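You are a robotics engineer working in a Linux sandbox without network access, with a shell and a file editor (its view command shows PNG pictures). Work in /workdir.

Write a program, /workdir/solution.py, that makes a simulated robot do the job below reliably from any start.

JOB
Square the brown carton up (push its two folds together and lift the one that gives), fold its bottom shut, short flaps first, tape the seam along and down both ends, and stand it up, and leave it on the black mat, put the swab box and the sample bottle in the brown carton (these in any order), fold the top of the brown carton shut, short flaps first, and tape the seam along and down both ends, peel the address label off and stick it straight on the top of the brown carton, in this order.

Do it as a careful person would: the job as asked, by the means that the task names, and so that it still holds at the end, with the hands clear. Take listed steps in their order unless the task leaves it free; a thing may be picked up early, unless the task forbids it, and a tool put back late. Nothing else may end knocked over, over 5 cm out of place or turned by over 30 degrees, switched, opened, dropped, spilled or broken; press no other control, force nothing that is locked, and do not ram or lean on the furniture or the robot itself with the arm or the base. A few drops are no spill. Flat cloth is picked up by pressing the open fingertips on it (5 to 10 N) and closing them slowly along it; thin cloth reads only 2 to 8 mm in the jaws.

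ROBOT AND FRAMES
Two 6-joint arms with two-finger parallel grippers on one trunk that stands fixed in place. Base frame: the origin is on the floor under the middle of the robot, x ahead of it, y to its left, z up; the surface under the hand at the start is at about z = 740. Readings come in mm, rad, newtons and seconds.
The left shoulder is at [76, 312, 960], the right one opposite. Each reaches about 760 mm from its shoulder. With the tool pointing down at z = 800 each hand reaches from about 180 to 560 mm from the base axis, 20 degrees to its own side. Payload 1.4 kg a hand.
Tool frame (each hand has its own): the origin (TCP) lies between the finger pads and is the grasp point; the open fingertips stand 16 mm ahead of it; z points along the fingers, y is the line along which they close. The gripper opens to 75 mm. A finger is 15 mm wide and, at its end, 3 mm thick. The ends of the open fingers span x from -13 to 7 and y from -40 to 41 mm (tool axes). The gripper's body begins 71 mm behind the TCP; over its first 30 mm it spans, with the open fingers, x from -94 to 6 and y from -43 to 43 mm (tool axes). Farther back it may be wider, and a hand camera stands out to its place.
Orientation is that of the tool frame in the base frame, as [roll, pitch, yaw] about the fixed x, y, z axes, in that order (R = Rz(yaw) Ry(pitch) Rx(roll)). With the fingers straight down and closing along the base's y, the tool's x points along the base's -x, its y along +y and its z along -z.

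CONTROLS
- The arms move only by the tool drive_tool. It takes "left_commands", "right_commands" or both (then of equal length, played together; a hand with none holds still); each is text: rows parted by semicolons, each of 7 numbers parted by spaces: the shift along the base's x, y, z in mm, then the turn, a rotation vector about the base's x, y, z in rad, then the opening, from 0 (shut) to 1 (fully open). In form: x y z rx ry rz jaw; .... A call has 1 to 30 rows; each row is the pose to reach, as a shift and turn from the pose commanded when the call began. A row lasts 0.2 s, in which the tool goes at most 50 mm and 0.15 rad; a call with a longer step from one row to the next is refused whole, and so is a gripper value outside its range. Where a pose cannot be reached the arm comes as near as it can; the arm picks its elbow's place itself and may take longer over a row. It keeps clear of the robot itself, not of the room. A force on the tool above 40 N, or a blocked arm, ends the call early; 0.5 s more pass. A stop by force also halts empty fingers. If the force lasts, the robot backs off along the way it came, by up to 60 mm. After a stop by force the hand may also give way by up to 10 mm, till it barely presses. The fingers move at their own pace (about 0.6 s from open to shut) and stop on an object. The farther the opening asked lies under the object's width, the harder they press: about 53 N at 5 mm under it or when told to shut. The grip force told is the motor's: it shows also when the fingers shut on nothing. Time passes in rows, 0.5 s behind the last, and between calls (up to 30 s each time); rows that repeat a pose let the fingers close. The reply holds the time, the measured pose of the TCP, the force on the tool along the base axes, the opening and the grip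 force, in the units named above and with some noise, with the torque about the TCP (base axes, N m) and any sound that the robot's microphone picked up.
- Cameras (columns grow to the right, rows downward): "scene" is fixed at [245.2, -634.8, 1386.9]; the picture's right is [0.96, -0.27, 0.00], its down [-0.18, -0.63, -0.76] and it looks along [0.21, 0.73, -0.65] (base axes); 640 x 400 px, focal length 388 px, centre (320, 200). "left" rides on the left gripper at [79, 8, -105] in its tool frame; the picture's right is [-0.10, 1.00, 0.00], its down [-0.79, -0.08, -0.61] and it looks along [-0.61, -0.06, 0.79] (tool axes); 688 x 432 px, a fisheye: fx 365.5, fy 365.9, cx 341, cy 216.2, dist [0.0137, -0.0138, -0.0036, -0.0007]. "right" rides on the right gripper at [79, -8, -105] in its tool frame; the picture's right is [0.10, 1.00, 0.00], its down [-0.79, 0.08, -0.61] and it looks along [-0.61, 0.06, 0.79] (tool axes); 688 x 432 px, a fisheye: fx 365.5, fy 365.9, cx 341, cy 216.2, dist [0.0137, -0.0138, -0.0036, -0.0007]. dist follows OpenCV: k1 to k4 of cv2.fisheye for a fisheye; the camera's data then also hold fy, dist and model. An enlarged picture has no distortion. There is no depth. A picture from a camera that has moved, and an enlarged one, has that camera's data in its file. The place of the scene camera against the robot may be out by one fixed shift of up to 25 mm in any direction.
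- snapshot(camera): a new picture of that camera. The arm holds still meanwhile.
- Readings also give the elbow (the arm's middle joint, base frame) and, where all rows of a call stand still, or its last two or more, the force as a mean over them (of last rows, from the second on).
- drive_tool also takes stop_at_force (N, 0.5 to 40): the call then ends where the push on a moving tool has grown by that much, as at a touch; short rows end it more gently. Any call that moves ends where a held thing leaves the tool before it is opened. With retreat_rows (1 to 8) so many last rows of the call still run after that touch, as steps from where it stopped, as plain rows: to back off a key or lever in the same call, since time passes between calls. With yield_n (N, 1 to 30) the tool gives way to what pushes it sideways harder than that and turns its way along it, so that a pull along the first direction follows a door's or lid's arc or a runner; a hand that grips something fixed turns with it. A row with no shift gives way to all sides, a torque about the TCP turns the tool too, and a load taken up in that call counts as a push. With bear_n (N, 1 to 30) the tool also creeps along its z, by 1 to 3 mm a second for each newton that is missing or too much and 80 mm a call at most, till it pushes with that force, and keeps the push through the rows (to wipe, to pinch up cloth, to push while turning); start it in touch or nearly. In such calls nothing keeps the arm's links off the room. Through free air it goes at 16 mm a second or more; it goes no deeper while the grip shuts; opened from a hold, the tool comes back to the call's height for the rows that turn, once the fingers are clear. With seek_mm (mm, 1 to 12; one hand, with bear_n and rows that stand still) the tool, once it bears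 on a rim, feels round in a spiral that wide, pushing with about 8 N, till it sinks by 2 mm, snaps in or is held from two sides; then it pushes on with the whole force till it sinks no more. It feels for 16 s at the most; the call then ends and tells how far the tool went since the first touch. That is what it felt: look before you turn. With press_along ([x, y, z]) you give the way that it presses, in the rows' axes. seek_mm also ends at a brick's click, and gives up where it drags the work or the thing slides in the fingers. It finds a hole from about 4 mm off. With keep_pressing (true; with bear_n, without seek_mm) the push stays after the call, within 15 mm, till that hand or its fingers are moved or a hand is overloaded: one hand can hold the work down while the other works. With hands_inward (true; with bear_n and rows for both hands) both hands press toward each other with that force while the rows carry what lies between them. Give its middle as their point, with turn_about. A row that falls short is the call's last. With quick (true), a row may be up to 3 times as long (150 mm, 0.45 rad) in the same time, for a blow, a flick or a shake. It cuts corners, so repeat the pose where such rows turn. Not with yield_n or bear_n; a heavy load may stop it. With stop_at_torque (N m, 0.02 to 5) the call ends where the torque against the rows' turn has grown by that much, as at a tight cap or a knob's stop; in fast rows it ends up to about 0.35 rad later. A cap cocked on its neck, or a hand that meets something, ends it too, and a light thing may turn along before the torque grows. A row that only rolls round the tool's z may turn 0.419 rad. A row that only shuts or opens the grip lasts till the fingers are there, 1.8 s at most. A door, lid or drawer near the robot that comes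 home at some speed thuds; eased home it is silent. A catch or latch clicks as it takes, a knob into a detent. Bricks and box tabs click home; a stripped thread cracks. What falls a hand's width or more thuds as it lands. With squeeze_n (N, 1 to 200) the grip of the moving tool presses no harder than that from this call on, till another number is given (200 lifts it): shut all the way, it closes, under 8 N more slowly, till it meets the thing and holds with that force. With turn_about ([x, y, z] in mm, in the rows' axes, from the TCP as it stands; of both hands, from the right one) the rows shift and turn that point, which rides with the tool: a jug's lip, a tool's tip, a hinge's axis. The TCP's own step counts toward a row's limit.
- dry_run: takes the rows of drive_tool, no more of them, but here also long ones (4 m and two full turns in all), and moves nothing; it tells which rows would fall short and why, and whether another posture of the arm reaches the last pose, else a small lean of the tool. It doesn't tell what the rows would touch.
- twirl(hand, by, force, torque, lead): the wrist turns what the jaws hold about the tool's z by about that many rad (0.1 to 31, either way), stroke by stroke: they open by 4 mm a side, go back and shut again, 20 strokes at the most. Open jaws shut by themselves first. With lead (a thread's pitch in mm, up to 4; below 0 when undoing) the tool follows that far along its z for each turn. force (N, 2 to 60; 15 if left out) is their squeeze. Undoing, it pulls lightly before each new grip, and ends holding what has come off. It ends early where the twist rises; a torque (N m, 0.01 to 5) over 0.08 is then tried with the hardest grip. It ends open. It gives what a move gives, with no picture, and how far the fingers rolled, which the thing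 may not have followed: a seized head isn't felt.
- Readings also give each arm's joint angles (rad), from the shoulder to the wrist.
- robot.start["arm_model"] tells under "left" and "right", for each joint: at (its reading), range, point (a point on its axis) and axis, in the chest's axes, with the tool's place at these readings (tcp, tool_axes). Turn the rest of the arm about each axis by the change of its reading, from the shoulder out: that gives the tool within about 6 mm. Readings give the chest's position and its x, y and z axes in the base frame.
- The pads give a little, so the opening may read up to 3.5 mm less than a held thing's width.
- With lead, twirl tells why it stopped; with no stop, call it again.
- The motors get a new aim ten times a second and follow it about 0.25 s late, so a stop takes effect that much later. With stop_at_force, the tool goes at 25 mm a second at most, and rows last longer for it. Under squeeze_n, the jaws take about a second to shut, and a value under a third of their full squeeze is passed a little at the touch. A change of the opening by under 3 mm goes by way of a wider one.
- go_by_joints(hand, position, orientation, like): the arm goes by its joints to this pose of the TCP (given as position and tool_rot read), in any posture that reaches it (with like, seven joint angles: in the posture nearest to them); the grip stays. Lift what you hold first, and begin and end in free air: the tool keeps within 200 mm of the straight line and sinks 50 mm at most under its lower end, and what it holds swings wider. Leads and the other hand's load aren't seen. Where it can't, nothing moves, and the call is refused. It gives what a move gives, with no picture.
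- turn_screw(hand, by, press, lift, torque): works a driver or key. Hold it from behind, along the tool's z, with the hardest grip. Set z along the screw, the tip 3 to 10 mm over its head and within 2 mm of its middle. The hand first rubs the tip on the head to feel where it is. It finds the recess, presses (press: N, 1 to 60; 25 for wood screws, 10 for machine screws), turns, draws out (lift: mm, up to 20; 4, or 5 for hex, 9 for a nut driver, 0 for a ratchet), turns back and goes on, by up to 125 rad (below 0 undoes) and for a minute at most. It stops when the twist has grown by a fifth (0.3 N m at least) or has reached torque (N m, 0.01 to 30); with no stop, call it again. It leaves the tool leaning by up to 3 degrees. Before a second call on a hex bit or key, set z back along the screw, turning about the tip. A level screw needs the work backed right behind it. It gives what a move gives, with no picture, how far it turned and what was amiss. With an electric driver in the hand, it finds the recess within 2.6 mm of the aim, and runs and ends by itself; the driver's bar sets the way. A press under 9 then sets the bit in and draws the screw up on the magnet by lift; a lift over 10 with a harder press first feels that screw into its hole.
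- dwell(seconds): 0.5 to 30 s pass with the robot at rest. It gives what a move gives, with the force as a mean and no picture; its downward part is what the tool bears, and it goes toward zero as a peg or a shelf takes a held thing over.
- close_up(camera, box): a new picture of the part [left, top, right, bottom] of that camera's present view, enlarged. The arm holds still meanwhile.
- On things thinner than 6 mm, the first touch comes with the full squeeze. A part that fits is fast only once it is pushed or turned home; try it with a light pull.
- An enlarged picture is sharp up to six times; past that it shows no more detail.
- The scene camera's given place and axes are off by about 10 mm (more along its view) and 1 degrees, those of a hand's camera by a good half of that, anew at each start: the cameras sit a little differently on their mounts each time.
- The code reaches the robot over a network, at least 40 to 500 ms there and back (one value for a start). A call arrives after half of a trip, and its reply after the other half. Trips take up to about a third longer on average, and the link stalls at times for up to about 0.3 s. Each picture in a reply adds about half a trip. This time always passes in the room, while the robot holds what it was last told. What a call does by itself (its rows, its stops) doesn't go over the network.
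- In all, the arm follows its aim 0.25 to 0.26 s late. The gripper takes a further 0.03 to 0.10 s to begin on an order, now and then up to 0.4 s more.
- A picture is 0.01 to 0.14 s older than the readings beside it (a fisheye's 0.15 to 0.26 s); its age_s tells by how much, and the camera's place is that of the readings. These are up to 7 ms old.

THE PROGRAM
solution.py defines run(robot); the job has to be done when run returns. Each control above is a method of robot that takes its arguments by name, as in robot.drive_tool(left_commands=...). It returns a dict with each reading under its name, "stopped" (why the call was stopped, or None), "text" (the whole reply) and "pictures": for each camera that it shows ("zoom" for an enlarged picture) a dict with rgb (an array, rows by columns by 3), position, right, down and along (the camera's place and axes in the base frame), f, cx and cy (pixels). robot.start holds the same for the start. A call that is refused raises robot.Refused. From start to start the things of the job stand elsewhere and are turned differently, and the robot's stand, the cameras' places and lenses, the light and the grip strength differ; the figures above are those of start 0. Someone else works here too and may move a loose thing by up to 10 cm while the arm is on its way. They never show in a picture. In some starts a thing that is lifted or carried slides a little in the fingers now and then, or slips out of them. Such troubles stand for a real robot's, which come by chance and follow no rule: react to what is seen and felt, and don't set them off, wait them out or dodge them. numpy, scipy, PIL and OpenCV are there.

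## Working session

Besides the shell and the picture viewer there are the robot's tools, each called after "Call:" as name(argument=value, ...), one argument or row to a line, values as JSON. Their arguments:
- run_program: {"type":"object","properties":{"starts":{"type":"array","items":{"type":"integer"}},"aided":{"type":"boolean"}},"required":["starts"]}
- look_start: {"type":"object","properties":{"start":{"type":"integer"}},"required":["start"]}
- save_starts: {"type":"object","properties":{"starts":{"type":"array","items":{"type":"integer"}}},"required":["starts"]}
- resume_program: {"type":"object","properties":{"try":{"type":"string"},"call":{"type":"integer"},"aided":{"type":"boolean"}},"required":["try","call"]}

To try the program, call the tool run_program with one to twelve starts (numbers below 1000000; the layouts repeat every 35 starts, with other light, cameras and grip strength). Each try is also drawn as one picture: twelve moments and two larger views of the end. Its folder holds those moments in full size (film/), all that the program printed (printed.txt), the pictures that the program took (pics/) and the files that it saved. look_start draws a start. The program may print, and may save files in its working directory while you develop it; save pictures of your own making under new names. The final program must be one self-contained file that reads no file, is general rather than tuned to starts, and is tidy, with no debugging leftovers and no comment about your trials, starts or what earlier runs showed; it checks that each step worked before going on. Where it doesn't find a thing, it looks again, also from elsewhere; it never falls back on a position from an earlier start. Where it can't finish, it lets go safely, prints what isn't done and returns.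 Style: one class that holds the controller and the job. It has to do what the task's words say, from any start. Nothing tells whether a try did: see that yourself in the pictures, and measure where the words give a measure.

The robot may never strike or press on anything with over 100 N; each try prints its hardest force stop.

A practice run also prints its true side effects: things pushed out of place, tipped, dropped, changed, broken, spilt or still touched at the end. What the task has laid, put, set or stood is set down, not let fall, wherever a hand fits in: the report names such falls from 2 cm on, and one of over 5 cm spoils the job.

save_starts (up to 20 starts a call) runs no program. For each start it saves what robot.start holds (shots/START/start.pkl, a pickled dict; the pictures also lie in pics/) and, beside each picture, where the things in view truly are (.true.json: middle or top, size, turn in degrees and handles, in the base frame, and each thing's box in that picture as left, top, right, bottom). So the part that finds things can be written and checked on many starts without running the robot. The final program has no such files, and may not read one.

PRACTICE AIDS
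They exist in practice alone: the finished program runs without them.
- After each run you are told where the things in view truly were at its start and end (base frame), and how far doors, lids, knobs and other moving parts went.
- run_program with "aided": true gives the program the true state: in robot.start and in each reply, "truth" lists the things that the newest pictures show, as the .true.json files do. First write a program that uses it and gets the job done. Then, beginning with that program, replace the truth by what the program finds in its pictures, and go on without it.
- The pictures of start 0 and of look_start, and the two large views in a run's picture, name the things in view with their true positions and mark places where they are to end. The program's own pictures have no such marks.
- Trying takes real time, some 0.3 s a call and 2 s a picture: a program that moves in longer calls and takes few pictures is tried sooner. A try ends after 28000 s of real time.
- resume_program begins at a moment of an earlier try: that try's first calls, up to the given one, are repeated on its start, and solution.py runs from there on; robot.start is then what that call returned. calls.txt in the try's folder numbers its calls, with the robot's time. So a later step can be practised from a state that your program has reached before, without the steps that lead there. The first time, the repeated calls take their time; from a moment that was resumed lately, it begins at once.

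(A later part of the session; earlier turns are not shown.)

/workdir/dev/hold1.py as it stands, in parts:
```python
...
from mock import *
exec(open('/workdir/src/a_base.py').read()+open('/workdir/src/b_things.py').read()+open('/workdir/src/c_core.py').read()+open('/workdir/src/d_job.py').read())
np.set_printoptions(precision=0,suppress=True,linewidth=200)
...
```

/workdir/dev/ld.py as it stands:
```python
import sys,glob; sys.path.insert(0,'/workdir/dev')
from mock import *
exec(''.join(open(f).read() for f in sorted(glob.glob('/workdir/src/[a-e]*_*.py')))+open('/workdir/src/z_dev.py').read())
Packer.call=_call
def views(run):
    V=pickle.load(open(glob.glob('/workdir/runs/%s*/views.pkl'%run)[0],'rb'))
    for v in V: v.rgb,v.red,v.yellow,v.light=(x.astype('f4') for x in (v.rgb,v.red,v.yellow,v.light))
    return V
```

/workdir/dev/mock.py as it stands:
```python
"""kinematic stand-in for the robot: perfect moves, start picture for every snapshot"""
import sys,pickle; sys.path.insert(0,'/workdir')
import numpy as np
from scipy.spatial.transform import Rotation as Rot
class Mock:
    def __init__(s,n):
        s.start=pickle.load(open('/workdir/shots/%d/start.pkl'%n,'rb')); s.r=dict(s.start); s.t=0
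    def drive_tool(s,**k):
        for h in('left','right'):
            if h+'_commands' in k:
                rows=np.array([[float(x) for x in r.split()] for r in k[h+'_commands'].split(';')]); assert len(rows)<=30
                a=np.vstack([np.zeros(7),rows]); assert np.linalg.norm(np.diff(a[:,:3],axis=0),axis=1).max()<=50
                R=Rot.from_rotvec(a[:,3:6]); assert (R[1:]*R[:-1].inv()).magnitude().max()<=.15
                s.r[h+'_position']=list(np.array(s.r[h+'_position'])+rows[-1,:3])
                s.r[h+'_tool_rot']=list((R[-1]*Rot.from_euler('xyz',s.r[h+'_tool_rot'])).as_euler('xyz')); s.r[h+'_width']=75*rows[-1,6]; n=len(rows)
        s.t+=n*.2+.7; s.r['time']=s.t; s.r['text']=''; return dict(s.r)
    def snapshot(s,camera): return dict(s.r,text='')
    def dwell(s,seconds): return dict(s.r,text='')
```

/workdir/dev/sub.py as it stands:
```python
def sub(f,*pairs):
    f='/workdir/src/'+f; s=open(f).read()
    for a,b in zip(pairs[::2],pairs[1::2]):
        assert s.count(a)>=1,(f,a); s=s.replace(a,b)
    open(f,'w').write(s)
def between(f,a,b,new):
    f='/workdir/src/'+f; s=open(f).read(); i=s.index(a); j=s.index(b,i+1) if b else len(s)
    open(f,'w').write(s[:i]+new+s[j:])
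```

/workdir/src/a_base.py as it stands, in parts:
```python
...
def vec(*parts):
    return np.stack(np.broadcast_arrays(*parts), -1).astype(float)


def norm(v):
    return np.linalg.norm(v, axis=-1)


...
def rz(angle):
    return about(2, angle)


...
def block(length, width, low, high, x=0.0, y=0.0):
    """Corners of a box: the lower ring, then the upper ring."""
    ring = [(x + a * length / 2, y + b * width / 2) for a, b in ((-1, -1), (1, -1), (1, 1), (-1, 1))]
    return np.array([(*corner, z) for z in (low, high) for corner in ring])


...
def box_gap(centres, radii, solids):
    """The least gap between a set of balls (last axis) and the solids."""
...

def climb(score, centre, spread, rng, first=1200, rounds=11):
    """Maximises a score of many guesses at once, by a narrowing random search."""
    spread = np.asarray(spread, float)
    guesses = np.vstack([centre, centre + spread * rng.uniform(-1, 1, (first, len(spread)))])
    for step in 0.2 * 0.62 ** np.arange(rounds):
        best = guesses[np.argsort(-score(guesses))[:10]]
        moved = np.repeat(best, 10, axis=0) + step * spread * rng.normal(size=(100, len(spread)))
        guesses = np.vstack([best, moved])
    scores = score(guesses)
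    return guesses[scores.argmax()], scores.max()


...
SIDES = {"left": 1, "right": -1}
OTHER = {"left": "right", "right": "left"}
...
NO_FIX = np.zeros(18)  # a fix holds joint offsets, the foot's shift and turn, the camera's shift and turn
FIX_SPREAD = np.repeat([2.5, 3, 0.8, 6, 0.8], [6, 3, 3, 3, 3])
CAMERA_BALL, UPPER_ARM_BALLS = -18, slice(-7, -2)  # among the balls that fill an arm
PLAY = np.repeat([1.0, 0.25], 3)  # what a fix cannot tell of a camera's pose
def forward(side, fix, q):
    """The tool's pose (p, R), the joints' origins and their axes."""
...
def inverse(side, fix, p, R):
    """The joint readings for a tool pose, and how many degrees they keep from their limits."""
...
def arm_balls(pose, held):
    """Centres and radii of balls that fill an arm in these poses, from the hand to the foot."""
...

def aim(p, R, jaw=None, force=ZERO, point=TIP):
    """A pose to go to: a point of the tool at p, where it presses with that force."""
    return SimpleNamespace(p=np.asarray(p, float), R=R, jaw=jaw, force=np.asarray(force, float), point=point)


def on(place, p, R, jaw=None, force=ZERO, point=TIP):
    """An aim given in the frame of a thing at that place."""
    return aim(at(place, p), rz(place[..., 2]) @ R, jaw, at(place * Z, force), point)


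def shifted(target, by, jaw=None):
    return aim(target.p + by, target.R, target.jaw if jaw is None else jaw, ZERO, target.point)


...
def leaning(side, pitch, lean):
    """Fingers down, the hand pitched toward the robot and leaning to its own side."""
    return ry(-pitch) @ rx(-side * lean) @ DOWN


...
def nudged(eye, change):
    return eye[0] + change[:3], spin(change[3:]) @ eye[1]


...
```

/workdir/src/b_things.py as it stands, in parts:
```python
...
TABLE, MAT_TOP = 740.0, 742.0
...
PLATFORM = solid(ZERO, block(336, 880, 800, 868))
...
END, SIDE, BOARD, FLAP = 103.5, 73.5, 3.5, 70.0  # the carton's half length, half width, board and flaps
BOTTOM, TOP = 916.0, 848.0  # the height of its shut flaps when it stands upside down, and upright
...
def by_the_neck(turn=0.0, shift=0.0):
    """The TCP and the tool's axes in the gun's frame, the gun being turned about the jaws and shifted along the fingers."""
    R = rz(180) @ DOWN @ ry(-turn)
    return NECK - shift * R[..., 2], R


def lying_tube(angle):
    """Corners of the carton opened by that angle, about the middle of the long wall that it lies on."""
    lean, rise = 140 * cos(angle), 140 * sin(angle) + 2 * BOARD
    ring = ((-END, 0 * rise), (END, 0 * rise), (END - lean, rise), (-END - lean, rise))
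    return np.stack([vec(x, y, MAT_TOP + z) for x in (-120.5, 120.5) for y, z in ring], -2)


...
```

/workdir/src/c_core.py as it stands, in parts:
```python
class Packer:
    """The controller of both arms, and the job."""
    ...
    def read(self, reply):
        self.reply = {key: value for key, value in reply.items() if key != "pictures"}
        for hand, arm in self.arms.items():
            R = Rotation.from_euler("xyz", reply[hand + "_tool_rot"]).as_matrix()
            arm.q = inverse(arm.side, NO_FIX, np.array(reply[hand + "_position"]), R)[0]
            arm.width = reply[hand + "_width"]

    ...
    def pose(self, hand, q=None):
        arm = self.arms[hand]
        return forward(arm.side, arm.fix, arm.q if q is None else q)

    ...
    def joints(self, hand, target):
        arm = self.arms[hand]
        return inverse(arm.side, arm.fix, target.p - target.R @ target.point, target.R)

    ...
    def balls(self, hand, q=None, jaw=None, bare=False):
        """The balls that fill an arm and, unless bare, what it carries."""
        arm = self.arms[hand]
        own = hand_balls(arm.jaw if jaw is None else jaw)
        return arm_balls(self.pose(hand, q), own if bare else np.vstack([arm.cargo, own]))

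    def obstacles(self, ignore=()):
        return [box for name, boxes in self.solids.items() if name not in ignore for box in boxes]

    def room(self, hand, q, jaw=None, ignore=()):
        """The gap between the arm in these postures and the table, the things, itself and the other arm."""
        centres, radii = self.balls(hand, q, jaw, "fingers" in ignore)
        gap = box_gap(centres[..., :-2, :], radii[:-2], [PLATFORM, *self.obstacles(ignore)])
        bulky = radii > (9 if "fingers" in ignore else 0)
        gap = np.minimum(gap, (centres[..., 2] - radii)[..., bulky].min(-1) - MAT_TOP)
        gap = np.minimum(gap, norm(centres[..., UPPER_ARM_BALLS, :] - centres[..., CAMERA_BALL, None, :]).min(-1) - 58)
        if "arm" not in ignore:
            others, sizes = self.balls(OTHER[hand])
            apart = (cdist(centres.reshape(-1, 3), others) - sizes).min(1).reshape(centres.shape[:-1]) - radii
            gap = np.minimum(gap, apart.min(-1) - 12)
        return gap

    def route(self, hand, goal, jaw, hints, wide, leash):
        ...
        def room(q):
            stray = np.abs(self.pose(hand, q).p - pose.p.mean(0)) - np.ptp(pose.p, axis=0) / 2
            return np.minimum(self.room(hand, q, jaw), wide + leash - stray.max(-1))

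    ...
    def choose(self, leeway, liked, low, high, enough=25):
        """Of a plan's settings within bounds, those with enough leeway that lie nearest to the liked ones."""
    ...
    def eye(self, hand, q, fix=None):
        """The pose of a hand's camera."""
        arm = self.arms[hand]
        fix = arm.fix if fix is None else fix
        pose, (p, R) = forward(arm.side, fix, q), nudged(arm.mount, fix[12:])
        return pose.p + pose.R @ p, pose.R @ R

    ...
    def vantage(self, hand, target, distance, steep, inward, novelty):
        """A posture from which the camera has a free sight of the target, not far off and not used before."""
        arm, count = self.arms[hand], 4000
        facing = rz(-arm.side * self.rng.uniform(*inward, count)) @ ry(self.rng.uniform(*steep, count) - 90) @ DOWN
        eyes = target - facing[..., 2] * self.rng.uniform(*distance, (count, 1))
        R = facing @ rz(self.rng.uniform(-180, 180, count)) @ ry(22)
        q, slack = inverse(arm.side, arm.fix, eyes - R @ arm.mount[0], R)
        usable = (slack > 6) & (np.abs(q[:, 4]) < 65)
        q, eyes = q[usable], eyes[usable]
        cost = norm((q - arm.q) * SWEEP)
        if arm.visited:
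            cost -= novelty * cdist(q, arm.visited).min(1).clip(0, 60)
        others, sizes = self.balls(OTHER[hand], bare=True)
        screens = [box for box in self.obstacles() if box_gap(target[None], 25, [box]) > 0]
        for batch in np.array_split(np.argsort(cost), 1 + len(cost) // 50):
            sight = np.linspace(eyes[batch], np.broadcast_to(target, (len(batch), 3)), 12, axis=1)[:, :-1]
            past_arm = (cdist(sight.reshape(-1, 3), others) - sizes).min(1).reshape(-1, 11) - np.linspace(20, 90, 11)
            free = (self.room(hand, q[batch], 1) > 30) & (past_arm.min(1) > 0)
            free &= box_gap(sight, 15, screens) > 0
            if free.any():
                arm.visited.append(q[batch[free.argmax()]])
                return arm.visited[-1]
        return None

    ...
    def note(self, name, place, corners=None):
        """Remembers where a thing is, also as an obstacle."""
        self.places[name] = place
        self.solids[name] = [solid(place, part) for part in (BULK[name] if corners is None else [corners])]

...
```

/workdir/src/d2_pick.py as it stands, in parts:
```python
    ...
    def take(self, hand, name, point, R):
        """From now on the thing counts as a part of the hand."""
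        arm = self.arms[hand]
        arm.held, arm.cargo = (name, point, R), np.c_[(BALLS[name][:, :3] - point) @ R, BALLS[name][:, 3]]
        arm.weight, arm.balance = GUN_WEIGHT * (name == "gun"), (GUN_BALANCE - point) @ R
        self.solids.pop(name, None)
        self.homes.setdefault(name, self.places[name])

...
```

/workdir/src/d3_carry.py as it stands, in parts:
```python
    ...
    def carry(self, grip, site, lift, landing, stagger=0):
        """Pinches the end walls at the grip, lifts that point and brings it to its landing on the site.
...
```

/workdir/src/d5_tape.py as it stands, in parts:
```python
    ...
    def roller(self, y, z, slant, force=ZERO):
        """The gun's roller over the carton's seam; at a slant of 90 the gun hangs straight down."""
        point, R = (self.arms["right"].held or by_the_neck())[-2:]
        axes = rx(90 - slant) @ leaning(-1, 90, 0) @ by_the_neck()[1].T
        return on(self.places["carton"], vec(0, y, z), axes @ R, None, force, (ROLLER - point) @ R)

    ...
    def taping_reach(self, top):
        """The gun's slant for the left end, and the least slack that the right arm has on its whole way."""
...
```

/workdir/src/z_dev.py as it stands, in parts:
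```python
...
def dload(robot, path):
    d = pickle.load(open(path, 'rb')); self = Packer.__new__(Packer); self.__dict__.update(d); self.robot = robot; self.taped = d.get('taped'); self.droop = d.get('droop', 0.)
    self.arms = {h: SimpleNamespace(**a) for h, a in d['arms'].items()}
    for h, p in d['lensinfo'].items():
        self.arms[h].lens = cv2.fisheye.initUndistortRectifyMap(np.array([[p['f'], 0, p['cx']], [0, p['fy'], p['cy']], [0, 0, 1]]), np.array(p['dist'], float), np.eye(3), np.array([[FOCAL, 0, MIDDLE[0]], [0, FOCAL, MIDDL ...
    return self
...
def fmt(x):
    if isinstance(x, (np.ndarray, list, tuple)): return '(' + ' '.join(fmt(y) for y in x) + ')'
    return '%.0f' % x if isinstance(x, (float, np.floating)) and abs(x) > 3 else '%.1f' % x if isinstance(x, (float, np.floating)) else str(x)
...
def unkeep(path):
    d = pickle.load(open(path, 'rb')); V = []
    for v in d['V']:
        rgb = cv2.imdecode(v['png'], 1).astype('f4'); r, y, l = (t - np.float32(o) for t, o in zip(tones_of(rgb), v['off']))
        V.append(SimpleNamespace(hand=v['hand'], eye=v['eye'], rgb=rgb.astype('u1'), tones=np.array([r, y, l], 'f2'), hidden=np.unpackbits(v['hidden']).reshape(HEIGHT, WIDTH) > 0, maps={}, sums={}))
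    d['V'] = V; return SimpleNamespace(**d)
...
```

```bash
cd /workdir && ls runs/099_start34 runs/099_start34/film | head -80 | tr '\n' ' '; ls shots/34/pics; cat shots/34/pics/*scene*.true.json | python3 -c "
import json,sys
j=json.load(sys.stdin)
for t in (j if isinstance(j,list) else j['things']): print({k:v for k,v in t.items() if k in ('name','centre','top','size','yaw')})"; grep -A12 'DONE 1 ' runs/099_start31/log.txt | head -0;  grep -B6 -A3 -m1 'hand on something' runs/099_start31/log.txt | cut -c1-300
```

```text
runs/099_start34: calls.txt film film.png k01_locate_box.pkl k02_locate_box.pkl k03_lying_tube.pkl k04_lying_tube.pkl k05_lying_tube.pkl k06_lying_tube.pkl k07_locate_gun.pkl k08_locate_gun.pkl k09_lying_tube.pkl k10_standing_tube.pkl k11_see.pkl k12_see.pkl k13_see.pkl k14_locate_gun.pkl k15_locate_gun.pkl k16_held_gun.pkl k17_see.pkl k18_see.pkl k19_see.pkl k20_see.pkl k21_locate_box.pkl k22_locate_box.pkl k23_inside.pkl k24_locate_bottle.pkl k25_locate_bottle.pkl k26_inside.pkl k27_see.pkl k28_see.pkl k29_see.pkl k30_see.pkl k31_see.pkl k32_locate_gun.pkl k33_locate_gun.pkl k34_held_gun.pkl k35_see.pkl k36_see.pkl k37_locate_gun.pkl k38_locate_gun.pkl k39_held_gun.pkl k40_see.pkl k41_see.pkl k42_label.pkl k43_locate_label.pkl k44_held_label.pkl k45_see.pkl k46_label.pkl k47_locate_gun.pkl k48_locate_gun.pkl k49_locate_gun.pkl log.txt pics printed.txt solution.py step0.pkl step1.pkl step10.pkl step11.pkl step12.pkl step13.pkl step14.pkl step15.pkl step2.pkl step3.pkl step4.pkl step5.pkl step6.pkl step7.pkl step8.pkl step9.pkl survey.jpg v01_locate_box.jpg v02_locate_box.jpg v03_lying_tube.jpg v04_lying_tube.jpg v05_lying_tube.jpg v06_lying_tube.jpg 000_left.json
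000_left.png
000_left.true.json
000_right.json
000_right.png
000_right.true.json
000_scene.json
000_scene.png
000_scene.true.json
{'name': 'black mat', 'top': [485.0, 50.0, 742.0], 'size': [390.0, 290.0], 'yaw': -90.0}
{'name': 'swab box', 'centre': [510.0, 328.0, 760.0], 'size': [105.0, 45.0, 40.0], 'yaw': 146.0}
{'name': 'brown carton inside', 'top': [496.0, 139.0, 815.0], 'size': [188.0, 128.0], 'yaw': -97.0}
{'name': 'sample bottle', 'centre': [389.0, 319.0, 777.0], 'size': [46.0, 46.0, 74.0], 'yaw': -112.0}
{'name': 'address label', 'centre': [635.0, 328.0, 815.0], 'size': [76.0, 114.0, 0.0], 'yaw': -87.0}
{'name': 'brown carton back bottom flap', 'centre': [438.0, 5.0, 753.0]}
{'name': 'brown carton right bottom flap', 'centre': [438.0, -25.0, 746.0]}
{'name': 'brown carton back wall', 'centre': [524.0, -5.0, 753.0]}
{'name': 'brown carton right wall', 'centre': [520.0, -35.0, 746.0]}
{'name': 'brown carton front bottom flap', 'centre': [454.0, 144.0, 744.0]}
{'name': 'brown carton left bottom flap', 'centre': [462.0, 174.0, 750.0]}
{'name': 'brown carton right top flap', 'centre': [602.0, -44.0, 746.0]}
{'name': 'brown carton left wall', 'centre': [544.0, 164.0, 750.0]}
{'name': 'brown carton back top flap', 'centre': [609.0, -15.0, 753.0]}
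{'name': 'red tape gun', 'centre': [523.0, -268.0, 769.0], 'size': [307.0, 125.0, 58.0], 'yaw': 6.0}
{'name': 'brown carton front top flap', 'centre': [626.0, 124.0, 744.0]}
136 arc 70 -3 l(345 231 748) F(-1 5 -1) r(352 -12 880) F(4 -3 6) C=[349 129 745] y-89 t1 LW=74
137 arc 90 -5 l(344 230 749) F(1 2 -2) r(351 35 886) F(-1 -2 1) C=[349 126 746] y-89 t1 LW=95
138 arc 110 9 l(345 230 749) F(-2 6 -2) r(345 62 873) F(-2 -10 2) C=[346  99 751] y-91 t4 LT=4 LW=120
140 over l(344 226 801) F(1 12 -7) r(342 68 871) F(0 -14 17) C=[344 100 776] y-92 t19 LT=3 LW=135
141 off l(345 245 747) F(-1 0 2) r(347 0.8 886) F(2 2 5) C=[342 103 744] y-92 t0 LW=91
   [142] the left forearm leant on something, up to 23 N (6 34 121 21 -31 5) (38 33 79 57 9 40) (20 24 133 46 -48 -9) (38 33 79 57 9 40)
   [142] stopped in row 13 (left hand): the arm was blocked (hand on something outside); the commanded pose is now the measured one (6 34 121 21 -31 5) (38 33 79 57 9 40) (20 24 133 46 -48 -9) (38 33 79 57 9 40)
TROUBLE drive<travel<_dtravel<peer<look<views_of<see_tube<square RuntimeError('a move was cut short: stopped in row 13 (left hand): the arm was blocked (hand on something outside); the commanded pose is now the meas
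151 lying_tube (333 87 4) 92 C=[332  86 744] y-85 t0 LW=91
DONE 2 square the carton up call 151 time 337.5
```

View /workdir/shots/34/pics/000_scene.png

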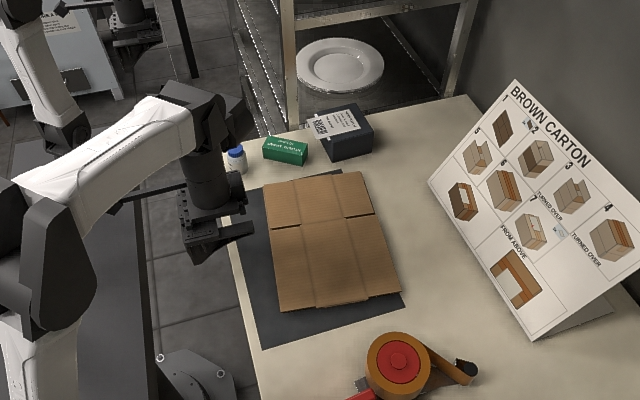

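```bash
cd /workdir && ls runs/099_start34/film | tr '\n' ' '; sed -n '104,108p' runs/099_start34/calls.txt | cut -c1-200; ls runs/099_start34/pics | tr '\n' ' ' | cut -c1-600
```

```text
00_0s.png 01_44s.png 02_99s.png 03_141s.png 04_233s.png 05_328s.png 06_502s.png 07_694s.png 08_859s.png 09_1015s.png 10_1249s.png 11_1396s.png 104 232.8 s drive_tool
105 236.5 s drive_tool
106 237.4 s drive_tool
107 238.6 s drive_tool
108 239.9 s drive_tool
000_left.json 000_left.png 000_right.json 000_right.png 000_scene.json 000_scene.png 001_right.json 001_right.png 005_right.json 005_right.png 007_right.json 007_right.png 010_right.json 010_right.png 012_right.json 012_right.png 018_left.json 018_left.png 020_left.json 020_left.png 023_left.json 023_left.png 025_left.json 025_left.png 028_left.json 028_left.png 030_left.json 030_left.png 033_left.json 033_left.png 035_left.json 035_left.png 038_left.json 038_left.png 041_left.json 041_left.png 043_right.json 043_right.png 048_left.json 048_left.png 051_left.json 051_left.png 073_left.json 073
```

View /workdir/runs/099_start34/film/04_233s.png

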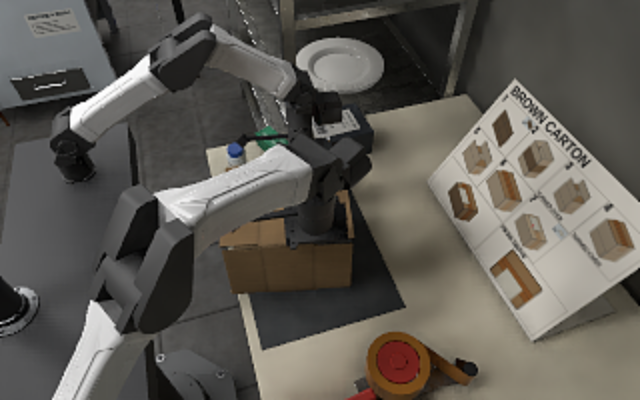

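```bash
cd /workdir && cat > /tmp/t4.py <<'E'
exec(open("/workdir/dev/ld.py").read())
for run,step,ql,qr,q0 in (('099_start34',1,(12,48,86,66,-55,-23),(29,41,67,60,11,40),(-2.3,59,71,50,-29,9)),('099_start31',1,(20,24,133,46,-48,-9),(38,33,79,57,9,40),(6,34,121,21,-31,5))):
    P=dload(Mock(0),'/workdir/runs/%s/step%d.pkl'%(run,step))
    P.arms['left'].q=vec(*ql); P.arms['right'].q=vec(*qr)
    po=P.pose('left'); print(run,'mat',P.places['mat'],'origins',po.origins.round(),'tcp',po.p,'fix',P.arms['left'].fix)
    c,r=P.balls('left',jaw=1)
    for n,b in P.solids.items():
        g=box_gap(c[:,None],r[:,None],b); print(n,fmt(g.min()),g.argmin(),fmt(c[g.argmin()]),end='; ')
    print(); print(P.places)
E
python3 /tmp/t4.py
```

```text
099_start34 mat [472.3  50.1  -0.1] origins [[  60.  301.  960.]
 [  80.  305.  961.]
 [ 275.  346. 1133.]
 [ 487.  391. 1003.]
 [ 458.  385.  935.]
 [ 458.  385.  935.]] tcp [420.9 226.5 878.1] fix [-0.1  1.8 -0.6  2.7 -0.5 -0.1 -0.1  1.2  0.5  0.1 -0.5 -0.  -5.3 -2.  11.   0.6 -0.8  0. ]
rack 16 48 (503 394 915); leaflet 178 48 (503 394 915); wall 308 48 (503 394 915); towel 564 14 (447 199 896); clutter 655 14 (447 199 896); gun 410 14 (447 199 896); bottle 23 10 (433 314 832); label 82 26 (497 310 880); carton 92 10 (433 314 832); box 53 10 (433 314 832); 
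{'mat': array([472.3,  50.1,  -0.1]), 'flat': array([521. ,  68.2,  -6.8]), 'gun': array([ 510.8, -261.3,    5.2]), 'box': array([480.1, 352.8, -67.1]), 'bottle': array([380.7, 325. ,  -0.1]), 'label': array([629.3, 334.4,   2.1]), 'carton': array([529.3, 137.7,  -6.8])}
099_start31 mat [324.9  48.5  -0.1] origins [[  60.  300.  960.]
 [  79.  307.  960.]
 [ 182.  342. 1201.]
 [ 322.  394.  998.]
 [ 291.  384.  931.]
 [ 291.  384.  931.]] tcp [253.  234.9 852.9] fix [-0.1  0.7  0.1  2.6  0.4  0.4 -0.  -0.1  0.2  0.4 -0.2 -0.  -5.4 -3.1 -0.2 -0.6  0.2  0. ]
rack 22 48 (333 399 909); leaflet 194 23 (339 280 876); wall 327 48 (333 399 909); towel 570 14 (275 204 871); clutter 665 14 (275 204 871); gun 398 14 (275 204 871); bottle 20 11 (250 313 837); label 113 26 (333 312 873); carton 106 0 (228 244 820); box 34 10 (276 326 819); 
{'mat': array([324.9,  48.5,  -0.1]), 'flat': array([316.4,  -7.8,   1.7]), 'gun': array([ 361.9, -246.3,   15.5]), 'box': array([329. , 337.6, 137.1]), 'bottle': array([219.9, 355.7,  -0.1]), 'label': array([509.6, 307.3,   8.9]), 'carton': array([314.3,  62.2,   1.7])}
```

```bash
cd /workdir && cp -r src backup/src_1850 && cat > /tmp/e1.py <<'E'
exec(open('/workdir/dev/sub.py').read())
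sub('a_base.py','''def climb(score,''','''def ball_gap(centres, radii, others, sizes):
    """The least gap between a set of balls (last axis) and other balls."""
    return ((cdist(centres.reshape(-1, 3), others) - sizes).min(1).reshape(centres.shape[:-1]) - radii).min(-1)


def climb(score,''',
'''def aim(p, R, jaw=None''','''def link_balls(side, q):
    """The arm's links where the robot takes them to be when it keeps its arms apart."""
    return arm_balls(forward(side, NO_FIX, q), np.zeros((0, 4)))


def aim(p, R, jaw=None''',
'CAMERA_BALL, UPPER_ARM_BALLS = -18, slice(-7, -2)  # among the balls that fill an arm',
'CAMERA_BALL, MOTOR_BALLS, UPPER_ARM_BALLS = -18, slice(-15, -13), slice(-7, -2)  # among the balls that fill an arm')
sub('c_core.py','''        if "arm" not in ignore:
            others, sizes = self.balls(OTHER[hand])
            apart = (cdist(centres.reshape(-1, 3), others) - sizes).min(1).reshape(centres.shape[:-1]) - radii
            gap = np.minimum(gap, apart.min(-1) - 12)
        return gap
''','''        if "fingers" not in ignore:
            gap = np.minimum(gap, box_gap(centres[..., MOTOR_BALLS, :], 55, self.obstacles(ignore)))
        if "arm" not in ignore:
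            side, other = SIDES[hand], OTHER[hand]
            gap = np.minimum(gap, ball_gap(centres, radii, *self.balls(other)) - 12)
            gap = np.minimum(gap, ball_gap(*link_balls(side, q), *link_balls(-side, self.arms[other].q)) - 32)
        return gap
''','''            past_arm = (cdist(sight.reshape(-1, 3), others) - sizes).min(1).reshape(-1, 11) - np.linspace(20, 90, 11)
            free = (self.room(hand, q[batch], 1) > 30) & (past_arm.min(1) > 0)
''','''            free = (self.room(hand, q[batch], 1) > 30) & (ball_gap(sight, np.linspace(20, 90, 11), others, sizes) > 0)
''')
E
python3 /tmp/e1.py; cat > /tmp/t5.py <<'E'
exec(open("/workdir/dev/ld.py").read())
import re
for st in (6,24,25,26,27,28,29,31,32,33,34):
  for step,top in ((5,BOTTOM),(11,TOP)):
    P=dload(Mock(0),'/workdir/runs/099_start%d/step%d.pkl'%(st,step)); P.trace=lambda *a:None
    P.take('right','gun',*by_the_neck()); P.note('carton',P.places['carton'],block(2*SIDE,2*END,MAT_TOP,top))
    place=P.places['carton']; o=[]
    def hold(x, y, heading, pitch, roll):
        return on(place, vec(x, y, top), rz(heading) @ leaning(1, pitch, 0) @ rz(roll), 0)
    def leeway(*s): return P.leeway({"left": [shifted(hold(*s), z * Z) for z in (-15, 65)]}, ["carton"], True)
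    for sl in (170,160,150,140):
        slack=min(P.joints("right", P.roller(END + y, top + z, sl))[1] for y, z in ((15, 12), (15, -70), (28, -45)))
        P.arms['right'].q=P.joints('right',P.roller(END+22,top-10,sl))[0]; P.arms['right'].jaw=.3
        s,g=P.choose(leeway, (0, 0, -40, 35, 0), (-30, -60, -90, 10, -90), (30, 40, 10, 45, 90), 35)
        o.append('%d:%s/%s'%(sl,fmt(slack),fmt(g)))
    print(st,int(top),fmt(place),*o,'chosen',fmt(P.taping_reach(top)))
E
python3 /tmp/t5.py
```

```text
6 916 (403 -71 3) 170:4/23 160:11/17 150:16/-1.3 140:17/-26 chosen (165 12)
6 848 (403 -74 1.8) 170:-2.7/37 160:9/30 150:15/14 140:16/-1.7 chosen (160 3)
24 916 (444 -20 10) 170:-22/15 160:-6/15 150:6/4 140:15/-20 chosen (145 11)
24 848 (448 -17 8) 170:-43/28 160:-20/29 150:2.8/22 140:15/6 chosen (145 8)
25 916 (465 -75 8) 170:10/35 160:17/23 150:25/-1.6 140:28/-30 chosen (170 28)
25 848 (461 -74 7) 170:3.0/49 160:12/35 150:23/20 140:27/-5 chosen (165 11)
26 916 (407 -58 5) 170:2.4/0.4 160:10/-2.5 150:18/-10 140:20/-28 chosen (160 14)
26 848 (411 -60 1.4) 170:-20/24 160:1.5/21 150:13/11 140:19/-1.8 chosen (150 4)
27 916 (457 -63 8) 170:5/25 160:12/19 150:20/1.6 140:26/-25 chosen (165 23)
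27 848 (460 -62 8) 170:0.5/35 160:10/32 150:20/16 140:26/-1.4 chosen (160 9)
28 916 (462 -44 9) 170:-3/26 160:6/19 150:14/-1.2 140:21/-31 chosen (155 18)
28 848 (462 -42 10) 170:-12/35 160:4/31 150:15/15 140:26/-5 chosen (155 7)
29 916 (442 -65 7) 170:4/28 160:11/21 150:19/1.1 140:24/-27 chosen (165 23)
29 848 (442 -64 7) 170:-1.7/36 160:9/31 150:19/16 140:23/-2.1 chosen (160 6)
31 916 (393 -30 6) 170:-18/-9 160:-0.3/-7 150:9/-8 140:18/-22 chosen (150 13)
31 848 (390 -31 5) 170:-30/-2.8 160:-6/-5 150:9/-7 140:18/-5 chosen (150 1.9)
32 916 (456 -73 8) 170:10/9 160:17/8 150:25/-8 140:29/-35 chosen (170 27)
32 848 (456 -66 6) 170:-2.8/28 160:8/23 150:19/9 140:27/-5 chosen (160 7)
33 916 (462 -76 8) 170:11/35 160:18/20 150:25/-9 140:31/-35 chosen (170 28)
33 848 (461 -70 9) 170:7/35 160:16/27 150:26/16 140:31/-11 chosen (165 7)
34 916 (453 -26 11) 170:-10/13 160:2.8/12 150:11/-0.6 140:19/-22 chosen (150 15)
34 848 (449 -23 10) 170:-29/19 160:-6/20 150:8/13 140:20/1.0 chosen (150 6)
```

```bash
cd /workdir && cat > /tmp/t5.py <<'E'
exec(open("/workdir/dev/ld.py").read())
from multiprocessing import Pool
def one(a):
  st,x,y,yaw=a; o=[]
  for step,top in ((5,BOTTOM),(11,TOP)):
    P=dload(Mock(0),'/workdir/runs/099_start%d/step%d.pkl'%(st,step)); P.trace=lambda *a:None
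    for k in ('gun','box','bottle'): P.solids.pop(k,None)
    P.places['carton']=vec(x,y,yaw)
    P.take('right','gun',*by_the_neck()); P.note('carton',P.places['carton'],block(2*SIDE,2*END,MAT_TOP,top))
    place=P.places['carton']
    def hold(x, y, heading, pitch, roll):
        return on(place, vec(x, y, top), rz(heading) @ leaning(1, pitch, 0) @ rz(roll), 0)
    def leeway(*s): return P.leeway({"left": [shifted(hold(*s), z * Z) for z in (-15, 65)]}, ["carton"], True)
    for sl in (160,155,150):
        slack=min(P.joints("right", P.roller(END + y, top + z, sl))[1] for y, z in ((15, 12), (15, -70), (28, -45)))
        P.arms['right'].q=P.joints('right',P.roller(END+22,top-10,sl))[0]; P.arms['right'].jaw=.3
        s,g=P.choose(leeway, (0, 0, -40, 35, 0), (-30, -60, -90, 10, -90), (30, 40, 10, 45, 90), 35)
        o.append('%3.0f/%3.0f'%(slack,g))
    ends = (-END - 45, top - 50, 62), (-END - 12, top - 56, 62), (END + 22, top + 18, 140), (END + 57, top + 60, 110)
    o.append(fmt([float(P.joints("right", P.roller(*e))[1]) for e in ends])+' |')
  return ' '.join(map(str,a+tuple(o)))
A=[(24,x,y,yaw) for x in (430,460,490) for y in (-35,-55) for yaw in (6,13)]+[(31,x,y,yaw) for x in (400,420) for y in (-35,-55) for yaw in (0,6,12)]
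print(*Pool(6).map(one,A),sep='\n')
E
nproc; OMP_NUM_THREADS=1 python3 /tmp/t5.py
```

```text
2
24 430 -35 6  -7/ 22   1/ 15   6/  4 (22 20 11 20) |  -8/ 28   2/ 23   8/ 18 (9 6 19 26) |
24 430 -35 13  14/ -9  18/ -4  22/-10 (30 27 26 32) |  14/ -4  19/ -1  24/ -1 (12 9 27 32) |
24 430 -55 6   7/ 19  11/ 10  15/  2 (22 20 20 27) |   6/ 28  11/ 22  17/ 16 (9 6 23 27) |
24 430 -55 13  23/ -5  25/ -3  25/-10 (31 27 27 32) |  23/  3  25/  5  26/  1 (12 9 28 33) |
24 460 -35 6 -18/ 35  -8/ 27   1/ 10 (28 26 6 15) | -19/ 40  -6/ 35   3/ 30 (11 8 14 29) |
24 460 -35 13  11/ 15  15/  7  19/ -1 (34 32 22 28) |  10/ 23  15/ 18  20/ 14 (15 12 30 35) |
24 460 -55 6   2/ 33   6/ 18  10/  3 (28 26 15 23) |   1/ 37   7/ 34  12/ 23 (11 9 23 30) |
24 460 -55 13  20/ 15  23/  5  27/ -5 (34 32 30 34) |  19/ 24  24/ 19  29/ 13 (15 12 31 36) |
24 490 -35 6 -30/ 35 -20/ 27  -9/ 10 (33 32 0.9 10) | -31/ 45 -19/ 39  -6/ 31 (14 11 9 24) |
24 490 -35 13   6/ 26  10/ 16  14/  0 (35 33 17 23) |   6/ 35  11/ 31  16/ 22 (18 15 25 37) |
24 490 -55 6  -8/ 35   1/ 16   5/ -1 (34 32 9 17) |  -9/ 46   1/ 35   7/ 20 (14 11 17 31) |
24 490 -55 13  15/ 22  19/ 10  23/ -7 (35 33 25 29) |  15/ 33  20/ 27  24/ 19 (18 15 33 39) |
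31 400 -35 0 -30/ 24 -19/ 22  -7/ 16 (11 10 3 15) | -31/ 28 -18/ 29  -4/ 23 (1.9 1.1 11 19) |
31 400 -35 6   1/ -1   5/  1  10/ -5 (17 14 15 24) |   0/ -1   6/  2  12/ -2 (6 2.4 20 24) |
31 400 -35 12  15/-26  19/-20  22/-19 (23 20 24 28) |  15/-29  20/-22  22/-19 (7 4 24 28) |
31 400 -55 0  -7/ 29   1/ 18   6/  7 (12 10 12 20) |  -8/ 33   2/ 26   8/ 19 (2.7 1.1 17 20) |
31 400 -55 6  11/ -2  15/ -0  19/ -7 (17 15 21 25) |  10/  2  15/  2  19/ -0 (6 2.5 21 24) |
31 400 -55 12  22/-20  22/-13  23/-19 (24 20 25 29) |  22/-21  22/-13  23/-12 (8 4 25 29) |
31 420 -35 0 -37/ 34 -26/ 27 -14/ 20 (14 13 0.0 12) | -38/ 39 -25/ 36 -11/ 33 (6 2.2 8 21) |
31 420 -35 6  -3/ 15   3/ 12   8/  2 (20 18 13 22) |  -5/ 19   3/ 16   9/ 11 (7 4 20 26) |
31 420 -35 12  13/-11  17/ -6  21/-12 (27 24 25 31) |  13/-10  18/ -5  23/ -6 (9 6 26 31) |
31 420 -55 0 -14/ 35  -4/ 27   3/  9 (15 13 9 19) | -15/ 42  -2/ 35   5/ 27 (6 2.1 17 22) |
31 420 -55 6   8/ 12  12/  7  17/ -1 (21 18 21 27) |   7/ 20  13/ 15  18/ 11 (7 4 23 27) |
31 420 -55 12  22/ -7  24/ -5  25/-13 (28 24 27 32) |  22/ -3  24/ -1  25/ -3 (9 6 27 31) |
```

```bash
cd /workdir && grep -B8 -A8 -m1 'the arm was blocked' runs/099_start24/log.txt | cut -c1-270; cat > /tmp/t4.py <<'E'
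exec(open("/workdir/dev/ld.py").read())
P=dload(Mock(0),'/workdir/runs/099_start24/step3.pkl')
P.arms['right'].q=vec(34,21,144,-51,16,63)
po=P.pose('right'); print('mat',P.places['mat'],'origins',po.origins.round(),'tcp',po.p)
c,r=P.balls('right',jaw=0)
for n,b in list(P.solids.items())+[('plat',[PLATFORM])]:
    g=box_gap(c[:-2,None],r[:-2,None],b); print(n,fmt(g.min()),g.argmin(),fmt(c[g.argmin()]),end='; ')
print(norm(c[UPPER_ARM_BALLS]-c[CAMERA_BALL]).min()-58, (c[:,2]-r).min(), (c[:,2]-r).argmin())
E
python3 /tmp/t4.py
```

```text
92 locate gun (498 -272 4) (5 -1.2 0.3) 1.0 0.9 C=[400  92 744] y-101 t0 LW=84
94 locate gun (498 -270 5) (0.4 1.7 0.7) 1.0 0.9 C=[400  92 744] y-101 t0 LW=84
97 grip gun 22 27 l(222 331 980) F(-1 0 1) r(423 -293 750) F(2 -1 -1) C=[400  92 744] y-101 t0 LW=84
98 plan ((504 -275 82) 15) ((354 -210 -35) 18)
110 put gun (354 -210 -35) l(222 331 980) F(0 0 0) r(281 -181 820) F(1 0 -2) C=[400  92 744] y-101 t0 LW=84
DONE 3 lay the tape gun ready call 110 time 210.2
114 lying_tube (405 92 -9) 83 C=[400  91 744] y-101 t0 LW=84
114 plan (448 -17 10) (32 10) 18
   [118] stopped in row 4 (right hand): the arm was blocked; the commanded pose is now the measured one (8 28 127 6 -47 4) (34 21 144 -51 16 63) (8 28 128 6 -47 5) (34 21 143 -53 18 64)
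TROUBLE drive<move<_dmove<reach<carry<stand RuntimeError('a move was cut short: stopped in row 4 (right hand): the arm was blocked; the commanded pose is now the measured one')
126 lying_tube (442 101 -11) 83 C=[439  96 744] y-101 t0 LW=84
126 plan (447 -17 10) (35 10) 8
130 carry 5 l(430 215 790) F(1 9 1) r(392 11 799) F(-3 -9 0) C=[445 111 744] y-103 t0 LW=85
131 carry 8 l(405 72 926) F(-1 1 0) r(444 -110 924) F(-2 0 1) C=[355 -30 863] y-51 t90 LW=60
132 carry 9 l(407 71 911) F(-1 0 1) r(444 -110 911) F(1 -1 3) C=[355 -31 863] y-51 t90 LW=60
133 carry None l(400 109 945) F(0 -1 -1) r(455 -148 945) F(0 1 -1) C=[355 -33 863] y-52 t90 LW=62
137 standing_tube (429 -18 38) 65 C=[355 -34 863] y-52 t90 LW=62
mat [381.6  54.7   0.6] origins [[  60. -300.  960.]
 [  76. -288.  961.]
 [ 153. -233. 1207.]
 [ 254. -166.  986.]
 [ 310. -128.  956.]
 [ 310. -128.  956.]] tcp [368.   12.1 874.2]
rack 411 1 (371 25 869); leaflet 192 26 (392 -93 909); wall 342 26 (392 -93 909); towel 214 55 (76 -288 961); clutter 343 46 (299 -143 963); bottle 269 1 (371 25 869); label 266 1 (371 25 869); carton -26 14 (371 22 865); box 308 1 (371 25 869); gun 105 29 (372 -81 900); plat 41 44 (223 -35 890); 243.46647550985074 860.4828316654197 60
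```

```bash
cd /workdir && ls runs/099_start24/film | tr '\n' ' '; sed -n '111,119p' runs/099_start24/calls.txt | tr '\n' ';'; cat dev/mock.py | head -40; cat > /tmp/t4.py <<'E'
exec(open("/workdir/dev/ld.py").read())
import json
P=dload(Mock(0),'/workdir/runs/099_start24/step3.pkl'); P.trace=lambda *a:print(*map(fmt,a))
k=unkeep(sorted(glob.glob('/workdir/runs/099_start24/k*lying_tube.pkl'))[2]); print(k.n,k.place)
for v in k.V:
    arm=P.arms[v.hand]; R=v.eye[1]@nudged(arm.mount,arm.fix[12:])[1].T; p=v.eye[0]-R@nudged(arm.mount,arm.fix[12:])[0]
    arm.q=arm.goal=arm.ordered=inverse(arm.side,arm.fix,p,R)[0]; print(v.hand,arm.q,p); arm.jaw=1; arm.width=75
P.note('carton',vec(405,92,-9),lying_tube(83))
def drive(self,orders,jaws,hold=0,**o):
    for h,Q in orders.items():
        Q=np.array(Q); self.arms[h].q=self.arms[h].ordered=Q[-1]; self.arms[h].jaw=jaws[h][-1]
        if h=='right':
            for q in Q: print('  ',fmt(q),fmt(self.pose(h,q).p),fmt(self.room(h,q[None])[0]))
    if len(orders)==2: raise SystemExit
Packer.drive=drive
P.carry(vec(-38, 0, 790), vec(448,-17,10), 914, vec(-25.5, 0, 900.5), 8)
E
python3 /tmp/t4.py
```

```text
00_0s.png 01_43s.png 02_95s.png 03_139s.png 04_206s.png 05_294s.png 06_471s.png 07_655s.png 08_826s.png 09_970s.png 10_1196s.png 11_1357s.png 111 213.0 s drive_tool;112 213.2 s snapshot;113 216.7 s drive_tool;114 216.9 s snapshot;115 222.8 s drive_tool;116 226.2 s drive_tool;117 227.7 s drive_tool;118 229.2 s drive_tool;119 230.1 s drive_tool;"""kinematic stand-in for the robot: perfect moves, start picture for every snapshot"""
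import sys,pickle; sys.path.insert(0,'/workdir')
import numpy as np
from scipy.spatial.transform import Rotation as Rot
class Mock:
    def __init__(s,n):
        s.start=pickle.load(open('/workdir/shots/%d/start.pkl'%n,'rb')); s.r=dict(s.start); s.t=0
    def drive_tool(s,**k):
        for h in('left','right'):
            if h+'_commands' in k:
                rows=np.array([[float(x) for x in r.split()] for r in k[h+'_commands'].split(';')]); assert len(rows)<=30
                a=np.vstack([np.zeros(7),rows]); assert np.linalg.norm(np.diff(a[:,:3],axis=0),axis=1).max()<=50
                R=Rot.from_rotvec(a[:,3:6]); assert (R[1:]*R[:-1].inv()).magnitude().max()<=.15
                s.r[h+'_position']=list(np.array(s.r[h+'_position'])+rows[-1,:3])
                s.r[h+'_tool_rot']=list((R[-1]*Rot.from_euler('xyz',s.r[h+'_tool_rot'])).as_euler('xyz')); s.r[h+'_width']=75*rows[-1,6]; n=len(rows)
        s.t+=n*.2+.7; s.r['time']=s.t; s.r['text']=''; return dict(s.r)
    def snapshot(s,camera): return dict(s.r,text='')
    def dwell(s,seconds): return dict(s.r,text='')
114 [405.2  92.2  -9.3]
left [ 20.1  -8.8 110.3  78.6 -46.8   4.3] [ 273.2  252.4 1040.6]
right [ 44.7 -15.9 123.4  31.8   6.8  40.9] [255.9 -33.9 995.3]
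plan (448 -17 10) (31 10) 18
   (44 -14 125 28 7 42) (266 -29 984) 51
   (42 -10 127 21 8 44) (282 -24 965) 51
   (40 -7 130 14 8 47) (297 -21 944) 41
   (39 -4 132 9 9 48) (307 -21 930) 27
   (38 -2.2 133 5 9 50) (315 -21 918) 15
   (37 -0.0 135 0.8 9 51) (322 -22 906) 3
   (36 1.7 136 -2.7 10 52) (327 -24 897) -3
   (36 3 137 -6 10 53) (331 -25 889) -6
   (35 5 138 -8 10 54) (335 -27 881) -5
   (34 6 139 -11 10 55) (338 -30 873) -3
   (33 8 141 -14 11 56) (341 -32 866) -1.6
   (33 9 142 -17 11 57) (344 -35 859) 0.5
   (32 10 143 -20 11 58) (346 -38 852) 3.0
   (32 14 143 -24 11 58) (346 -36 837) 1.0
   (33 18 144 -28 11 58) (347 -34 822) -1.0
   (33 22 144 -33 10 58) (347 -32 807) -3
```

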